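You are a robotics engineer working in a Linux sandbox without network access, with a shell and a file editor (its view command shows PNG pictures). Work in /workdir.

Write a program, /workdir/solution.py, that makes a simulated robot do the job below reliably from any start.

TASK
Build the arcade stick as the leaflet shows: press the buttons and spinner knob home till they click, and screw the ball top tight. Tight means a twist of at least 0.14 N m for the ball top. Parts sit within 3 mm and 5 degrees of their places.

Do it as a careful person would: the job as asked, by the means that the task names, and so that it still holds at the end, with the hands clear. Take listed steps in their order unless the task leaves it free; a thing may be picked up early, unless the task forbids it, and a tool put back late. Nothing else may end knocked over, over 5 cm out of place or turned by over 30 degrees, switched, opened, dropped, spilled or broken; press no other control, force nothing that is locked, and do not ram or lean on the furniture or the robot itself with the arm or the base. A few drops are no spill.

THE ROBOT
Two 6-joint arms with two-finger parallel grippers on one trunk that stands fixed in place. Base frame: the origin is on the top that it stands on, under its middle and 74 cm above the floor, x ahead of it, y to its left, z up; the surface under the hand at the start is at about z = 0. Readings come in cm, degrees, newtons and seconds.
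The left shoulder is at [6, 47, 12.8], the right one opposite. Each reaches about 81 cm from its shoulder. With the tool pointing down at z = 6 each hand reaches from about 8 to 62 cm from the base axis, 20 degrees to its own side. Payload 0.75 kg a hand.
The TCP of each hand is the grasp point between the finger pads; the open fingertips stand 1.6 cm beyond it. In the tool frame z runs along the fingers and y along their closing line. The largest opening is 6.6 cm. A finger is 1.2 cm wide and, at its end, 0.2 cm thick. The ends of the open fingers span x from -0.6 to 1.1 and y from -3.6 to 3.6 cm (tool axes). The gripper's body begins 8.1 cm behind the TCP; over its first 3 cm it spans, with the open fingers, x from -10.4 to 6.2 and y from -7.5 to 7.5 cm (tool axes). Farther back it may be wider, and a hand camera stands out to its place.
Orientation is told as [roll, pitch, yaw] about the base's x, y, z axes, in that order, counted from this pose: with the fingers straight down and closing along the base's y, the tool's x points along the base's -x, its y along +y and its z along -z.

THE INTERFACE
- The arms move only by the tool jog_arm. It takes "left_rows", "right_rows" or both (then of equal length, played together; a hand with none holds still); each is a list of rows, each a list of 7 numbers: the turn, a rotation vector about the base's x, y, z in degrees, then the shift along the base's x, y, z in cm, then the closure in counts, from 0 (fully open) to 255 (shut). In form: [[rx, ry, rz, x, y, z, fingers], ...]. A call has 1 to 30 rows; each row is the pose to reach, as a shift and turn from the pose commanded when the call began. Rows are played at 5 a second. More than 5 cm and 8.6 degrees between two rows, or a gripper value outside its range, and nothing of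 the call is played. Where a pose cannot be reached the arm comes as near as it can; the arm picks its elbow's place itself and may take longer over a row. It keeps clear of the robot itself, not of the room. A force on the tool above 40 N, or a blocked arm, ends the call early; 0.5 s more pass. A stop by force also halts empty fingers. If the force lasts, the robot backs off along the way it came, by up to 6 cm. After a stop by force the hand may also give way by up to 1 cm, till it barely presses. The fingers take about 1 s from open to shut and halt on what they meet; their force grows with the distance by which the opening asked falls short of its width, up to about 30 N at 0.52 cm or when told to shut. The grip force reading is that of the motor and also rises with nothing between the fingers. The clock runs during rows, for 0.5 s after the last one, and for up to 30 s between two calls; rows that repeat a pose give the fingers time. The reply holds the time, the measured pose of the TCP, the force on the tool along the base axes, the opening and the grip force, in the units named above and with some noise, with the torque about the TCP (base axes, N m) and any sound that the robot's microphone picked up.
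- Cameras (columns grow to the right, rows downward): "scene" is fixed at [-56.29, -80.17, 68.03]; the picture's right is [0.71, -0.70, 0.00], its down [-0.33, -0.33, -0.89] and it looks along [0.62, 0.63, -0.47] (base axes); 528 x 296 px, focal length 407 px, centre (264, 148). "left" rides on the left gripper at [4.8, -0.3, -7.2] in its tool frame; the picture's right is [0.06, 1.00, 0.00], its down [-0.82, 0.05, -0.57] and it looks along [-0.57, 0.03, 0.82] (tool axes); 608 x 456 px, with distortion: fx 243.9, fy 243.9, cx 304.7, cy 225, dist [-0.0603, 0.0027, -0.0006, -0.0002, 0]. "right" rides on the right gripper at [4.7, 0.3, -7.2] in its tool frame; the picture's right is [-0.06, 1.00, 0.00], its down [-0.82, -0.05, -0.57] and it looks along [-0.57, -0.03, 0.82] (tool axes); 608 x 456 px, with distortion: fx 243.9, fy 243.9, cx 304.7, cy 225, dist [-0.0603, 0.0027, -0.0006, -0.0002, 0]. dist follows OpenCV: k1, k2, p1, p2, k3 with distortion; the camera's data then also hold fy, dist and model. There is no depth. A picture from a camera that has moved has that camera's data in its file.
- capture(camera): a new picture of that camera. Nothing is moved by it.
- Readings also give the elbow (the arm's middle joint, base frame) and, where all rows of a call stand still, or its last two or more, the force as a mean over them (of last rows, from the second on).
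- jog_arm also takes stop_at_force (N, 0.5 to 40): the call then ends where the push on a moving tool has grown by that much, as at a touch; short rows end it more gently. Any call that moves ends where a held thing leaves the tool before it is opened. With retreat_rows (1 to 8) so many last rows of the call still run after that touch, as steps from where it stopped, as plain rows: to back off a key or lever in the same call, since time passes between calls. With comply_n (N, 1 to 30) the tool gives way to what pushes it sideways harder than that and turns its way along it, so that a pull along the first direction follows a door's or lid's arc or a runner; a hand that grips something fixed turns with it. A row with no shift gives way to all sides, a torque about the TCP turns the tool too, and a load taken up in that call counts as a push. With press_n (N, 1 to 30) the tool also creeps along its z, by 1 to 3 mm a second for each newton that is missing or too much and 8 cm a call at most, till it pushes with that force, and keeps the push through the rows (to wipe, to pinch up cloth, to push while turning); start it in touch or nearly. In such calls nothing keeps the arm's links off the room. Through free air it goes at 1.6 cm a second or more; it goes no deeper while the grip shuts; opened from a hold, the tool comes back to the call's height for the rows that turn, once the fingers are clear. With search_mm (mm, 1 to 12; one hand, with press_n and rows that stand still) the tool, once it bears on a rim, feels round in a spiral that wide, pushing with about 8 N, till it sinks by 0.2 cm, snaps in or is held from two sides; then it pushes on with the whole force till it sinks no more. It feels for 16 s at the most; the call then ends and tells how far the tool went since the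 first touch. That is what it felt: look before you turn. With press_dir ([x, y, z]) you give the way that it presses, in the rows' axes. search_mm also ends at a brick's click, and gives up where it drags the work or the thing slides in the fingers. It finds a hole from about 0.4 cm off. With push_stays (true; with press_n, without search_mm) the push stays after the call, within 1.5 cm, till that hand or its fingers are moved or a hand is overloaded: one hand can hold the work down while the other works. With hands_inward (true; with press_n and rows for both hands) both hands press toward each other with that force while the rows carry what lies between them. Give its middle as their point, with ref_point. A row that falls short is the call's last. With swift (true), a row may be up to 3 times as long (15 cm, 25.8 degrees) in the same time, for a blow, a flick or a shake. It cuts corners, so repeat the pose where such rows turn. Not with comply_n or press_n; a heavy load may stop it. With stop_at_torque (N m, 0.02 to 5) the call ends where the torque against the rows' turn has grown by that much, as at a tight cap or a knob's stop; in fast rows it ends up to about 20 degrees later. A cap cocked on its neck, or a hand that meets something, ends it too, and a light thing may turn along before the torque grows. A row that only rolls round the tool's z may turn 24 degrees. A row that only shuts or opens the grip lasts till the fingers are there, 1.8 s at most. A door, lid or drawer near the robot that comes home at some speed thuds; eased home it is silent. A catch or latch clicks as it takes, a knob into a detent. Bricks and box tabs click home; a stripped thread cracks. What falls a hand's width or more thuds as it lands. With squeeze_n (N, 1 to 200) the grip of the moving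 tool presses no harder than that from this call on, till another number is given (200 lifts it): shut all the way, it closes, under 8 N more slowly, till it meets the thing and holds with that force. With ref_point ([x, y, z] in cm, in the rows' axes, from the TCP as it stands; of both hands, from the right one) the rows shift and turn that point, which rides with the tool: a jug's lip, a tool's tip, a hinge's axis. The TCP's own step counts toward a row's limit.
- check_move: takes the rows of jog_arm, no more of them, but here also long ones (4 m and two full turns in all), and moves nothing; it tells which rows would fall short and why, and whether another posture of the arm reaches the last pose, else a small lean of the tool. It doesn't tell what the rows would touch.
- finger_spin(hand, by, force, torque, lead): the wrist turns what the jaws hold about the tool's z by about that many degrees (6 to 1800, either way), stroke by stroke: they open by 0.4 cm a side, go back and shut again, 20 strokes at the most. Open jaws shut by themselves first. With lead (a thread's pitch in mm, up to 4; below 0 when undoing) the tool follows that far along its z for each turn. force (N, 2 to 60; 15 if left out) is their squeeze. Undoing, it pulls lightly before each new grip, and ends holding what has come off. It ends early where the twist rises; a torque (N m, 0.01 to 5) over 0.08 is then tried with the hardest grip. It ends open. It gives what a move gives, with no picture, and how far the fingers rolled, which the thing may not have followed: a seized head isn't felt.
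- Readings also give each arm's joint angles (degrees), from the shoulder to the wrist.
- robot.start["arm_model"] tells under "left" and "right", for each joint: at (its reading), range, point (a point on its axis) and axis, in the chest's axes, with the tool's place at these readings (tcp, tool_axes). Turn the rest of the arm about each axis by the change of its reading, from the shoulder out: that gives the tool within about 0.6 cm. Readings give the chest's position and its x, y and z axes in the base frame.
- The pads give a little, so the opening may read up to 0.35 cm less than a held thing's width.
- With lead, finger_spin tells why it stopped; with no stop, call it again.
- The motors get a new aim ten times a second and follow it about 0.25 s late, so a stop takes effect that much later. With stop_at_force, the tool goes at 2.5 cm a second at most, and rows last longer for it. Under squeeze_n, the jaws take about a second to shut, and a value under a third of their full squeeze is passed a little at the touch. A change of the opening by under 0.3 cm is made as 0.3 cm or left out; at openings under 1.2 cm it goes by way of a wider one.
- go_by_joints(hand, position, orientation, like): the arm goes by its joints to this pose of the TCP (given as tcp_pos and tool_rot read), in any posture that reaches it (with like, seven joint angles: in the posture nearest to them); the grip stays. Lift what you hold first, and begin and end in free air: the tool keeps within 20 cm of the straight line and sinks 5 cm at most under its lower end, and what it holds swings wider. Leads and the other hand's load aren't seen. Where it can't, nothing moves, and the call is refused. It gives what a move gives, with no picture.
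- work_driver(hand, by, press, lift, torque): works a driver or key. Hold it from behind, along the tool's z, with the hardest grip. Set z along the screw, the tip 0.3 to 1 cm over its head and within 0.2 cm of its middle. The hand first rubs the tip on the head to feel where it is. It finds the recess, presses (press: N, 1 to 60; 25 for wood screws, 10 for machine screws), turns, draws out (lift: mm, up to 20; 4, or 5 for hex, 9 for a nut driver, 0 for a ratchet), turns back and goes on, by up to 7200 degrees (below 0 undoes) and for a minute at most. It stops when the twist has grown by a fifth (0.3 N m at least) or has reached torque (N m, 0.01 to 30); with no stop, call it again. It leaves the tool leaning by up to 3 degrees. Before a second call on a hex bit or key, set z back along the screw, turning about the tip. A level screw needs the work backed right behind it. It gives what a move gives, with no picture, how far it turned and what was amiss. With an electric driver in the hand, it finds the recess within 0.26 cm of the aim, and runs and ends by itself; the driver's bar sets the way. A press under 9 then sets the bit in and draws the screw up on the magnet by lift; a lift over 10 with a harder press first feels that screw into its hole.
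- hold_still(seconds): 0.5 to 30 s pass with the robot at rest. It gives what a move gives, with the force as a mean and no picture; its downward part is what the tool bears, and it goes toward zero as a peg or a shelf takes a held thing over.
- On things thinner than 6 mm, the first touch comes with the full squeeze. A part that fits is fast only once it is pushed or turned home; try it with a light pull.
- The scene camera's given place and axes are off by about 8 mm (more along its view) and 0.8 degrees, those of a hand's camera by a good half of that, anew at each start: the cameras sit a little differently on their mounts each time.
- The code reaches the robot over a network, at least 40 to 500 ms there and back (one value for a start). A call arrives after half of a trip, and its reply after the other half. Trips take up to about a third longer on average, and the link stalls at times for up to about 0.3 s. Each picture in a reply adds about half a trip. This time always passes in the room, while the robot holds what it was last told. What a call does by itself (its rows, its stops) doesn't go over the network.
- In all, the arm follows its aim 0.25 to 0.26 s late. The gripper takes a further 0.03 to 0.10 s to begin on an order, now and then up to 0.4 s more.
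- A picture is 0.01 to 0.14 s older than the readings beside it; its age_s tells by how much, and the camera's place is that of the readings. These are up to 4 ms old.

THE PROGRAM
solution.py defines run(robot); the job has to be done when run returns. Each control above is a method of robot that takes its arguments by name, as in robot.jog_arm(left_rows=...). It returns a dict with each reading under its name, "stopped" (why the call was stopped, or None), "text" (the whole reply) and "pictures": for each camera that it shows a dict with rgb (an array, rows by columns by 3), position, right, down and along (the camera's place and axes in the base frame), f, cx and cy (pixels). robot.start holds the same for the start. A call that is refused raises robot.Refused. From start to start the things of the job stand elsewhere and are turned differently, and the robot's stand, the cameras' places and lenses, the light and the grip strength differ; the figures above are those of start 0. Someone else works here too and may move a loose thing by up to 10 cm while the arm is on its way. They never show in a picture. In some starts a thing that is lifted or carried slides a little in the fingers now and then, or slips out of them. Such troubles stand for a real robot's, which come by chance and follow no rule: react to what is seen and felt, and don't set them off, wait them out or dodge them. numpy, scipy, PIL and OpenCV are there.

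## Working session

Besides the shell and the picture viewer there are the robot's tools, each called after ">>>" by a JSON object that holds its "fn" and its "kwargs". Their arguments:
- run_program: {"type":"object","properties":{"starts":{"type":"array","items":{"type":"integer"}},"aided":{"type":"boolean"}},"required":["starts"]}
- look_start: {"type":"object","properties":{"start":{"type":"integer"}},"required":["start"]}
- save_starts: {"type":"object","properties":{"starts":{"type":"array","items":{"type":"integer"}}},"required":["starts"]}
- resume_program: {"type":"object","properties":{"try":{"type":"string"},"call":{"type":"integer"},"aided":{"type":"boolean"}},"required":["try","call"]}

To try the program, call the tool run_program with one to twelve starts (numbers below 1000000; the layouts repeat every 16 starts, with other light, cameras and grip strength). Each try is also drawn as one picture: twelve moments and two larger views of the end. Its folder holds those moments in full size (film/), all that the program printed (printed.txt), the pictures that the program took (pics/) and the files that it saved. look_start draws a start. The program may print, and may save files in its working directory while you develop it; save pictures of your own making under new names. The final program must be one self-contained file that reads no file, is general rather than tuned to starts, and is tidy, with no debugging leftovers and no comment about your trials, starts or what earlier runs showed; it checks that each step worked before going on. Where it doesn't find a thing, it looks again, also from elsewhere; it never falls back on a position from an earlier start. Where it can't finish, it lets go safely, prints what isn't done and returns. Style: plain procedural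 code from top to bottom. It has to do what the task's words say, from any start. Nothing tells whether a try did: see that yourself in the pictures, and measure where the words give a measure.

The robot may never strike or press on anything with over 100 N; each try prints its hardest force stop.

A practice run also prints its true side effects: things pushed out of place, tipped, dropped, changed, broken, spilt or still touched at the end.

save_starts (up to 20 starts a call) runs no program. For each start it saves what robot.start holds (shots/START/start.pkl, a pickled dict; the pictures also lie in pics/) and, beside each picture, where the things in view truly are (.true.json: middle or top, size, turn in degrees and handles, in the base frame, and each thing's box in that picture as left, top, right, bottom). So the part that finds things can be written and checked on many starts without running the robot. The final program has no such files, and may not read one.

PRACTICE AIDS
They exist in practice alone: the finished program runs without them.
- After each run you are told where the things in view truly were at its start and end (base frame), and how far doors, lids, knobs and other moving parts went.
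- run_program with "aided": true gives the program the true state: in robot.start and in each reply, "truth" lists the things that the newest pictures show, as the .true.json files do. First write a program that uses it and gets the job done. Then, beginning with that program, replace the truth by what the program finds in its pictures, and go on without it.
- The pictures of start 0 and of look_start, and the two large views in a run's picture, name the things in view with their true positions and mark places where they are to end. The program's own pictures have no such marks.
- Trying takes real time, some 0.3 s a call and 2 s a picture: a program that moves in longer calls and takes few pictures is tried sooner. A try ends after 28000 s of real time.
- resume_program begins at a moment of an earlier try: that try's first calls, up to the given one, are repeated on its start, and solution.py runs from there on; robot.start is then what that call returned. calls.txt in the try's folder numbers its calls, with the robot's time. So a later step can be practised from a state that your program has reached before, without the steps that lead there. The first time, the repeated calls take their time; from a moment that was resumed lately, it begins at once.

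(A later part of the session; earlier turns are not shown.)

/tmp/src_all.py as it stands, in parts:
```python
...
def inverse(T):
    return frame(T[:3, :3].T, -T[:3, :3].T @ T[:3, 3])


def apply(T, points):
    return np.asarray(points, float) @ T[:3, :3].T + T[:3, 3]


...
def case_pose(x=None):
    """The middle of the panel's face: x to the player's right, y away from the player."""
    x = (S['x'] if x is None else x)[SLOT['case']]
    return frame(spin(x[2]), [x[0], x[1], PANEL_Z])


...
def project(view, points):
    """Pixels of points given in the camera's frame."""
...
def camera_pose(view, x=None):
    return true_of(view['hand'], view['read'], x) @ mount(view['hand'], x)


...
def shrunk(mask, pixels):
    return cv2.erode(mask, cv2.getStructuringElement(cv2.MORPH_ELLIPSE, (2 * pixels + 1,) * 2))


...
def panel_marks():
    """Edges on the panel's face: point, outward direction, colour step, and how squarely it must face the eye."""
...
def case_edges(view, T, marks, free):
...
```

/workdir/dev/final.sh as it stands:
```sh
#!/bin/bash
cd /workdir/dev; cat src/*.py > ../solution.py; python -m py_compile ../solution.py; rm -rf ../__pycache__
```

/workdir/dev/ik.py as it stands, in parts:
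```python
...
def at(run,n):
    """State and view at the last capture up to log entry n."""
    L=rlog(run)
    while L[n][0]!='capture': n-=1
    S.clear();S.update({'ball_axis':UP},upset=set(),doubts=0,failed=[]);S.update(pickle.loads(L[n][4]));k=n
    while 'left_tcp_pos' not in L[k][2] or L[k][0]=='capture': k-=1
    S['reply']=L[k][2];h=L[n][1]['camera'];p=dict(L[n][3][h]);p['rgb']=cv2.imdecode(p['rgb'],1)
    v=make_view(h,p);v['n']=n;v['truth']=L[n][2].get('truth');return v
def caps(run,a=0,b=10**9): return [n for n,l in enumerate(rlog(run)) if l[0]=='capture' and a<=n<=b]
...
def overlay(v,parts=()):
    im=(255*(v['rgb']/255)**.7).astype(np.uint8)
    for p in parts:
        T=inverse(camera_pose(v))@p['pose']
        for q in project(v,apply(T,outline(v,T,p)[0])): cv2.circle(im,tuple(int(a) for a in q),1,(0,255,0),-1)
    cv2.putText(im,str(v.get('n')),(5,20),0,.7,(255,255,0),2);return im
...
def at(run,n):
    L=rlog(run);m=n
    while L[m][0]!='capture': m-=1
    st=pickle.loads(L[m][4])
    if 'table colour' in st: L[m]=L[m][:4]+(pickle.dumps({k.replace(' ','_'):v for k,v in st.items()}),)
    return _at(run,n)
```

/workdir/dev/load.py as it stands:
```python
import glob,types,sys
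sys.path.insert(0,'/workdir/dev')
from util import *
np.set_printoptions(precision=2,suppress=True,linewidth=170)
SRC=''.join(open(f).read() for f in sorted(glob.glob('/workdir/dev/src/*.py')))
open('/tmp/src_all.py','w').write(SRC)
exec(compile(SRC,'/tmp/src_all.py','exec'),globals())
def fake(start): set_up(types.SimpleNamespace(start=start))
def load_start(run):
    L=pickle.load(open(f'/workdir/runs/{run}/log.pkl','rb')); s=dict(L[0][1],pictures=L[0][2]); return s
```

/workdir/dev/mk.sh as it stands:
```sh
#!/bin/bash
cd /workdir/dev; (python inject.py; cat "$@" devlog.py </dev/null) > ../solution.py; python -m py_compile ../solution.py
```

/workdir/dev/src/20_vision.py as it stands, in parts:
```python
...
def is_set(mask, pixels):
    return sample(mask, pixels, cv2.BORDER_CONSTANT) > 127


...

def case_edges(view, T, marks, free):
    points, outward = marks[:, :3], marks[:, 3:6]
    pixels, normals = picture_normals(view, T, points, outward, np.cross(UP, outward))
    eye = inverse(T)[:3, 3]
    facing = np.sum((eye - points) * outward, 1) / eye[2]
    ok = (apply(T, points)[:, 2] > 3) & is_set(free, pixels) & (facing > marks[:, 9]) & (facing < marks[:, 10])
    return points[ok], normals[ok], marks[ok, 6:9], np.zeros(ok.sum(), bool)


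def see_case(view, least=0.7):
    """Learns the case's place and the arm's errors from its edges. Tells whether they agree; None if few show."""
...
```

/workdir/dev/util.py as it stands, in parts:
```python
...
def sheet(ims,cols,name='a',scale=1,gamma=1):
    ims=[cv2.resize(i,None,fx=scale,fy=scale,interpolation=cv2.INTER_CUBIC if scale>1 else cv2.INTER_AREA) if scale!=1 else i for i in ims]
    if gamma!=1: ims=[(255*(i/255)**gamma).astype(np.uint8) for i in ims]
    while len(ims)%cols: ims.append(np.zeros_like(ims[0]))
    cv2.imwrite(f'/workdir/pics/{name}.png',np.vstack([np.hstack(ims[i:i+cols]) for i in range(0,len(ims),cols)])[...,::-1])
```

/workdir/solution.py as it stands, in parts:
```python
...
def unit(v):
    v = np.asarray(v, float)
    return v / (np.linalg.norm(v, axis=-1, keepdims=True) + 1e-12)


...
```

```bash
cd /workdir/dev; ./sy 035_start138 700 1170 150 | grep -v '^ *[0-9]* {}' | head -150
```

```text
701 keep_case_in_sight ok None
708 pick_up OK 3.67 red washer [41.9 41.7 1.9] L2 up1.00 m1.00 s18 v1.0 (dust , [42.4, 41.6, 4.7], 1)
708 MOVED install 2.4 243
711 see_held ok [0.97 0.97] [ 0.06 -0.01 1.04] lean 0.2 (dust , [27.5, -9.9, 11.0], 0)
714 see_held ok [0.98 0.98] [ 0.05 -0.01 1.05] lean 0.4 (dust , [28.3, -9.3, 9.3], 0)
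719 see_held ok [0.42 0.78] [0.03 0.01 1.05] lean 25.2 (dust , [28.5, -9.8, 7.5], 25)
719 enter FAIL 0
720 enter FAIL 0
721 enter FAIL 0
730 enter FAIL 0
745 see_held ok [0.41 0.86] [ 0.06 -0. 1.01] lean 2.7 (dust , [40.5, 10.6, 6.3], 2)
745 keep_case_in_sight FAIL (78, 14)
749 seek_case [ 23.21 1.09 107.91]
751 see_held ok [0.96 0.96] [ 0.04 -0.02 1.02] lean 1.6 (dust , [38.1, 12.6, 4.9], 2)
751 keep_case_in_sight FAIL (63, 25)
755 seek_case [ 23.21 1.1 107.92]
757 see_held ok [0.88 0.88] [0.03 0.01 1.06] lean 1.0 (dust , [38.3, 12.1, 4.2], 1)
757 keep_case_in_sight FAIL (111, 39)
761 seek_case [ 23.22 1.11 107.93]
763 see_held ok [0.93 0.93] [0.04 0.01 1.04] lean 1.1 (dust , [38.6, 16.2, 4.1], 1)
763 keep_case_in_sight FAIL (50, 16)
767 seek_case [ 23.22 1.1 107.94]
769 see_held ok [0.92 0.92] [0.04 0.01 1.05] lean 1.0 (dust , [36.4, 20.0, 4.2], 1)
769 keep_case_in_sight ok None
777 choose (washer, red, washer) red washer [36.1 20. 0.1] L0 up1.00 m1.00 s6 v1.0
777 plan_carry (left, tilt, 14, 14, side, 0.0, roll, -18, 29, None) 2.9
819 survey True [ 23.25 1.1 107.96] [51.59 -1.25] [41.94 41.64] 
819 choose (washer, red, washer) red washer [36.3 19.9 0.1] L0 up1.00 m0.93 s6 v1.0
819 plan_carry (left, tilt, 14, 14, side, 0.0, roll, -8, 29, None) 2.9
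822 keep_case_in_sight ok None
830 pick_up OK 3.63 red washer [36.3 19.9 -0. ] L0 up1.00 m0.99 s17 v1.0 (dust , [36.4, 20.2, 3.6], 1)
832 see_held ok [0.93 0.93] [0.53 0.01 1.59] lean 1.7 (dust , [27.9, -8.1, 11.2], 2)
835 see_held ok [0.91 0.91] [0.51 0.02 1.6 ] lean 0.8 (dust , [27.7, -7.7, 9.2], 0)
843 see_held ok [0.94 0.94] [0.5 0.02 1.63] lean 1.1 (dust , [27.9, -8.2, 8.3], 0)
843 enter FAIL [2.58 0.43 1.05]
846 see_held ok [0.9 0.9] [0.5 0.02 1.65] lean 0.7 (dust , [27.9, -7.9, 10.2], 1)
849 see_held ok [0.97 0.97] [0.5 0.01 1.64] lean 0.2 (dust , [27.7, -7.6, 9.4], 0)
854 see_held ok [0.87 0.87] [0.5 0.02 1.65] lean 0.7 (dust , [27.9, -8.2, 8.3], 1)
854 enter FAIL [2.59 0.45 0.66]
857 see_held ok [0.97 0.97] [0.49 0.01 1.68] lean 0.1 (shaft, [27.8, -7.7, 6.9], 0)
860 see_held ok [0.91 0.91] [0.51 0.03 1.64] lean 0.3 (dust , [27.7, -7.7, 9.7], 1)
869 see_held ok [0.93 0.93] [0.5 0.02 1.63] lean 0.2 (dust , [27.8, -8.2, 8.3], 1)
869 enter FAIL [2.57 0.49 0.14]
872 see_held ok [0.92 0.92] [0.5 0.02 1.67] lean 0.2 (dust , [27.6, -7.8, 10.5], 0)
875 see_held ok [0.92 0.92] [0.49 0.03 1.67] lean 0.3 (dust , [27.7, -7.8, 9.7], 0)
884 see_held ok [0.93 0.93] [0.48 0.02 1.68] lean 1.0 (dust , [28.0, -8.1, 8.3], 1)
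884 enter FAIL [2.49 0.48 0.95]
886 travel FAIL left [39.97 10.01 5.35] [40.02 9.72 14.93]
888 look_near (left, array([40.02, 9.72, 14.93]), red)
888 choose (washer, red, washer) red washer [38.7 7.9 0. ] L0 up1.00 m0.97 s8 v0.6
888 plan_carry (left, tilt, 14, 14, side, 0.0, roll, -40, -31, None) 3.3
899 pick_up FAIL 5.46 None (dust , [37.1, 8.1, 0.1], 0)
899 choose (washer, red, washer) red washer [38.8 7.9 0. ] L0 up1.00 m1.00 s16 v1.0
899 plan_carry (left, tilt, 14, 14, side, 0.0, roll, -70, -31, None) 3.5
901 pick_up FAIL 5.46 None (dust , [37.1, 8.1, 0.1], 0)
901 choose (washer, red, washer) red washer [36.6 8.2 0.1] L0 up1.00 m1.00 s15 v1.0
901 plan_carry (left, tilt, 14, 14, side, 0.0, roll, -88, -31, None) 3.8
911 pick_up OK 3.63 red washer [36.6 8.1 0.1] L0 up1.00 m0.99 s17 v1.0 (dust , [36.8, 8.6, 3.5], 2)
913 see_held ok [0.9 0.9] [ 0.61 -0. 1.58] lean 2.8 (dust , [27.9, -8.0, 11.3], 3)
916 see_held ok [0.88 0.88] [0.62 0.01 1.56] lean 0.5 (dust , [27.7, -7.6, 9.3], 0)
922 see_held ok [0.84 0.84] [0.59 0.02 1.6 ] lean 0.9 (dust , [27.9, -8.1, 8.3], 1)
922 enter FAIL [2.52 0.35 0.9 ]
925 see_held ok [0.83 0.83] [0.62 0. 1.56] lean 1.0 (shaft, [27.8, -7.8, 6.9], 0)
928 see_held ok [0.87 0.87] [0.61 0.01 1.58] lean 0.4 (dust , [27.6, -7.8, 9.2], 0)
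937 see_held ok [0.86 0.86] [0.56 0.01 1.61] lean 1.5 (dust , [27.8, -7.9, 7.4], 0)
937 enter OK [1.7 0.14 1.49]
940 see_seated OK [0.02 0.03 0.9 ] (shaft, [27.8, -7.8, 6.9], 0)
940 do_step ===== OK (washer, red, washer)
940 choose (ball, red, ball) red ball [31.9 33.1 1.6] L0 up1.00 m0.93 s7 v1.0
940 plan_turn (left, tilt, -35, 35, side, 0.0, roll, 21, 11, array([44. , 14. , 0. , 0.14])) 2.2
942 keep_case_in_sight ok None
942 see_hole [ 0.5 -0.05 -0.86] 0.29
949 pick_up OK 3.24 red ball [31.8 33.1 1.7] L0 up-0.86 m0.94 s16 v1.0 (ball , [32.1, 33.3, 4.2], 152)
953 see_hole [-0. -0.79 0.61] 0.8
955 see_hole [-0.01 -0.99 -0.16] 0.85
957 see_hole [-0.89 0.14 -0.44] 0.75
960 see_hole [ 0.58 0.57 -0.58] 0.54
961 see_underside True [-0.91 -0. 0.42] lean 126 126
963 see_held ok [0.97 0.97] [ 0.12 -0.01 0.85] lean 81.5 (ball , [44.2, 14.3, 6.2], 83)
963 keep_case_in_sight ok None
971 choose (ball, red, ball) red ball [44. 14. 1.7] L0 up0.18 m0.94 s6 v1.0
971 plan_turn (left, tilt, -7, 49, side, 0.0, roll, 10, -89, array([44. , 24. , 0. , 0.03])) 14.3
973 keep_case_in_sight ok None
973 see_hole [ 0.84 -0.5 0.18] 0.8
981 pick_up OK 3.24 red ball [43.9 14.1 1.8] L0 up0.18 m0.91 s15 v1.0 (ball , [44.2, 14.3, 5.1], 83)
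986 see_hole [ 0.01 -0.14 0.99] 0.75
988 see_hole [-0. -0.84 0.55] 0.84
990 see_hole [-0.91 0.32 0.26] 0.56
993 see_hole [0.77 0.64 0.1 ] 0.4
995 see_underside False [-0.95 -0.19 -0.26] lean 84 85
998 see_held ok [0.53 0.83] [ 0.24 -0.01 0.97] lean 30.8 (ball , [34.2, 24.3, 6.0], 26)
998 keep_case_in_sight ok None
1006 choose (ball, red, ball) red ball [34. 24. 1.7] L0 up0.87 m0.91 s6 v1.0
1006 plan_turn (left, tilt, 7, -21, side, 0.0, roll, 55, -16, array([38. , 16. , 0. , 0.15])) 3.0
1009 keep_case_in_sight ok None
1009 see_hole [-0.48 -0.14 0.87] 0.79
1017 pick_up OK 3.28 red ball [33.6 24. 1.8] L0 up0.87 m0.94 s16 v1.0 (ball , [34.0, 24.4, 5.3], 36)
1021 see_hole [ 0.08 1. -0.06] 0.09
1023 see_underside False [ 0.51 0.06 -0.86] lean 93 93
1026 see_held ok [0.97 0.97] [0.29 0.01 0.98] lean 1.0 (ball , [38.0, 12.1, 5.3], 0)
1026 keep_case_in_sight ok None
1034 choose (ball, red, ball) red ball [38. 12.1 1.6] L0 up1.00 m0.94 s6 v1.0
1034 plan_carry (left, tilt, 14, 14, side, 0.0, roll, -22, -6, array([21.21, -5.02, 5.5 , 1.22])) 4.0
1036 see_hole [0. 0. 1.] 0.79
1044 pick_up OK 3.31 red ball [38. 12.1 1.6] L0 up1.00 m0.84 s17 v1.0 (large, [23.4, 11.8, 5.2], 0)
1048 see_hole [0. 0.74 0.67] 0.13
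1049 see_underside True [-0.25 0.01 -0.97] lean 48 []
1051 see_held ok [0.72 0.76] [ 0.06 -0. 0.71] lean 2.1 (small, [17.3, -1.7, 5.2], 0)
1059 choose (ball, red, ball) red ball [21.2 -5.1 7.1] L5.5 up1.00 m0.84 s6 v1.0
1059 plan_carry (right, tilt, 0, 0, side, 0.0, roll, 20, -31, None) 0.4
1062 see_hole [0. 0. 1.] 0.82
1070 pick_up OK 3.24 red ball [21.1 -5. 7.1] L5.5 up1.00 m0.94 s18 v1.0 (small, [17.3, -1.7, 5.2], 0)
1073 see_hole [-0.02 -0.88 0.47] 0.1
1075 see_underside True [-0.01 0.01 -1. ] lean 62 []
1077 see_held ok [0.96 0.96] [ 0.29 -0.01 0.63] lean 1.1 (shaft, [27.8, -7.8, 6.9], 0)
1080 see_held ok [0.9 0.9] [ 0.29 -0. 0.64] lean 0.2 (shaft, [27.8, -7.8, 6.9], 0)
1085 see_held ok [0.88 0.88] [0.29 0. 0.62] lean 0.1 (shaft, [27.8, -7.8, 6.9], 0)
1085 enter OK [3.02 0.08 0.12]
 1086 finger_spin {hand: right, by: 120, force: 15, torque: 0.25, lead: 1.0} fingers rolled: 120.0 strokes: 2
 1092 finger_spin {hand: right, by: 120, force: 15, torque: 0.25, lead: 1.0} fingers rolled: 120.0 strokes: 2
 1098 finger_spin {hand: right, by: 120, force: 15, torque: 0.25, lead: 1.0} fingers rolled: 120.0 strokes: 2
 1104 finger_spin {hand: right, by: 120, force: 15, torque: 0.25, lead: 1.0} fingers rolled: 120.0 strokes: 2
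 1110 finger_spin {hand: right, by: 120, force: 15, torque: 0.25, lead: 1.0} fingers rolled: 120.0 strokes: 2
 1116 finger_spin {hand: right, by: 120, force: 15, torque: 0.25, lead: 1.0} fingers rolled: 120.0 strokes: 2
 1122 finger_spin {hand: right, by: 120, force: 15, torque: 0.25, lead: 1.0} fingers rolled: 120.0 strokes: 2
 1128 finger_spin {hand: right, by: 120, force: 15, torque: 0.25, lead: 1.0} fingers rolled: 120.0 strokes: 2
 1134 finger_spin {hand: right, by: 120, force: 15, torque: 0.25, lead: 1.0} fingers rolled: 120.0 strokes: 2
 1140 finger_spin {hand: right, by: 120, force: 15, torque: 0.25, lead: 1.0} fingers rolled: 120.0 strokes: 2
 1146 finger_spin {hand: right, by: 120, force: 15, torque: 0.25, lead: 1.0} fingers rolled: 120.0 strokes: 2
 1152 finger_spin {hand: right, by: 120, force: 15, torque: 0.25, lead: 1.0} fingers rolled: 120.0 strokes: 2
 1158 finger_spin {hand: right, by: 120, force: 15, torque: 0.25, lead: 1.0} fingers rolled: 7.0 strokes: 2 stopped: the twist at the wrist rose to th
1162 see_seated OK [0.04 0.03 0.91] (dust , [27.6, -7.9, 5.7], 0)
1162 do_step ===== OK (ball, red, ball)
```

```bash
cd /workdir/dev; export OMP_NUM_THREADS=1; for d in ../runs/029* ../runs/031* ../runs/033*; do echo -n "$(basename $d):$(grep -c 'keep_case_in_sight FAIL' $d/say.txt) "; done; echo; cat > t64.py <<'E'
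from ik import *
ims=[]
run='035_start138'
for n in (711,714,751,757,763,769):
    v=at(run,n); im=overlay(v); T=inverse(camera_pose(v))@case_pose()
    free=shrunk(v['free'],5); pts=case_edges(v,T,panel_marks(),free)[0]
    for q in project(v,apply(T,pts)): cv2.circle(im,tuple(int(a) for a in q),2,(0,255,0),-1)
    print(n,len(pts),np.round(camera_pose(v)[:3,3],1))
    ims.append(im)
sheet(ims,3,scale=.8)
E
python t64.py
```

```text
029_start80:0 029_start81:0 029_start82:0 029_start83:0 029_start84:0 029_start85:0 029_start86:0 029_start87: 029_start88:0 029_start89: 029_start90:0 029_start91:0 031_start103:0 031_start109:0 031_start111:0 033_start109:0 
711 105 [24.6 -3.8 18.1]
714 99 [25.3 -3.2 16.5]
751 80 [44.4 18.9  8. ]
757 111 [39.  21.2  7.4]
763 68 [44.7 22.5  7.3]
769 42 [42.5 26.3  7.4]grep: ../runs/029_start87/say.txt: No such file or directory
grep: ../runs/029_start89/say.txt: No such file or directory
```

View /workdir/pics/a.png

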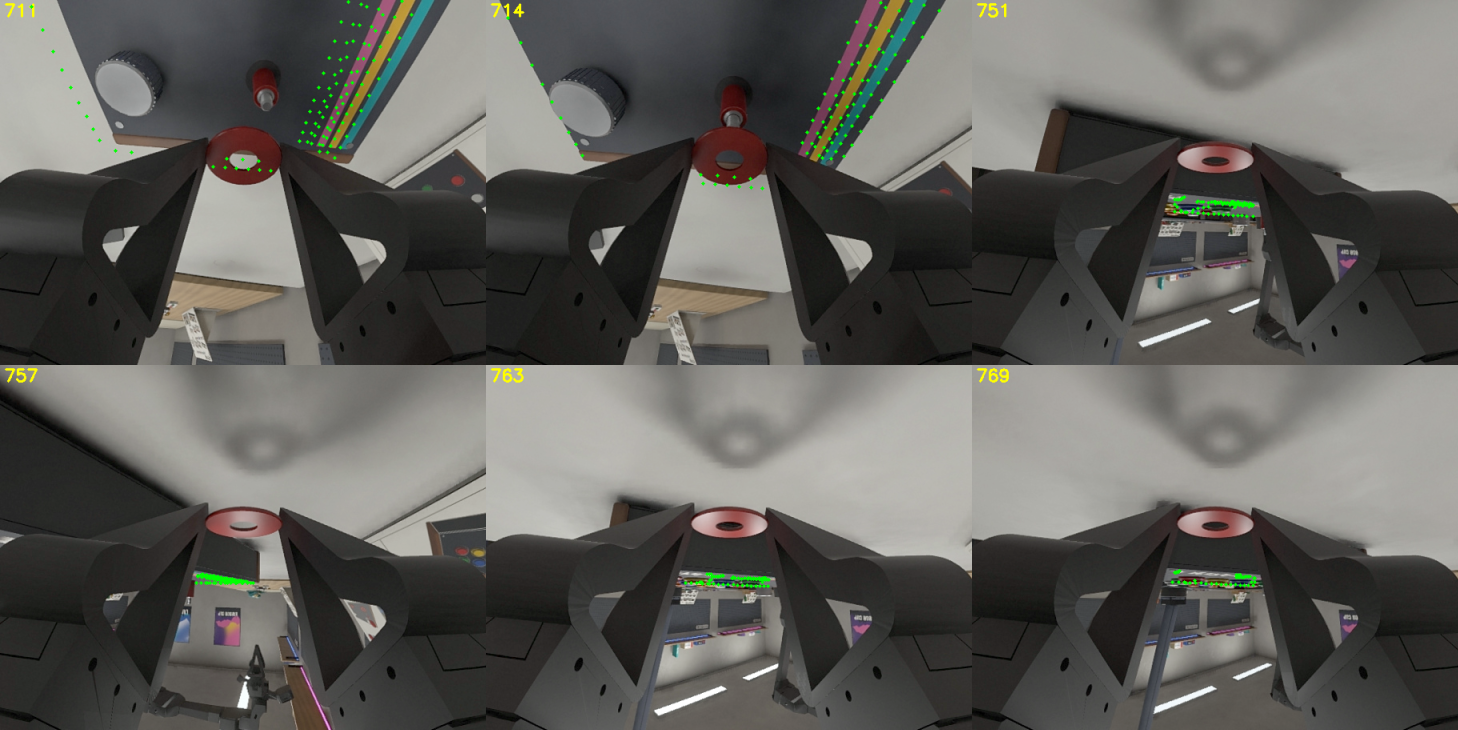

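```bash
cd /workdir/dev; export OMP_NUM_THREADS=1; python - <<'E'
p='src/20_vision.py'; s=open(p).read()
a="""    ok = (apply(T, points)[:, 2] > 3) & is_set(free, pixels) & (facing > marks[:, 9]) & (facing < marks[:, 10])
    return points[ok], normals[ok], marks[ok, 6:9]"""
b="""    ok = (apply(T, points)[:, 2] > 3) & is_set(free, pixels) & (facing > marks[:, 9]) & (facing < marks[:, 10])
    ok &= unit(eye - points)[:, 2] > 0.25
    return points[ok], normals[ok], marks[ok, 6:9]"""
assert a in s
s=s.replace(a,b)
a='''def case_edges(view, T, marks, free):
'''
b='''def case_edges(view, T, marks, free):
    """The marks that lie in the free part of the picture and are not seen at a grazing angle."""
'''
s=s.replace(a,b)
open(p,'w').write(s)
E
./mk.sh; cat > t65.py <<'E'
from ik import *
import collections
for run in ('031_start103','031_start109','035_start138'):
    c=collections.Counter()
    for n in caps(run,50):
        v=at(run,n)
        r=see_case(v,0.6); c[r]+=1
        if r is False: print(run,n,end='; ')
    print(run,dict(c))
E
python t65.py; ./final.sh; awk 'length>120' ../solution.py | wc -l; wc ../solution.py; python -m pyflakes ../solution.py 2>&1 | head; grep -n -i -E 'truth|debug|pickle|open\(|say\(' ../solution.py; cp -r src src_036
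```

```text
031_start103 {True: 81, None: 10}
031_start109 667; 031_start109 {True: 75, None: 11, False: 1}
035_start138 170; 035_start138 173; 035_start138 175; 035_start138 253; 035_start138 268; 035_start138 418; 035_start138 421; 035_start138 530; 035_start138 534; 035_start138 536; 035_start138 538; 035_start138 642; 035_start138 646; 035_start138 648; 035_start138 711; 035_start138 {True: 129, None: 30, False: 15}
0
 2001 12435 94020 ../solution.py
python3.13: No module named pyflakes
```

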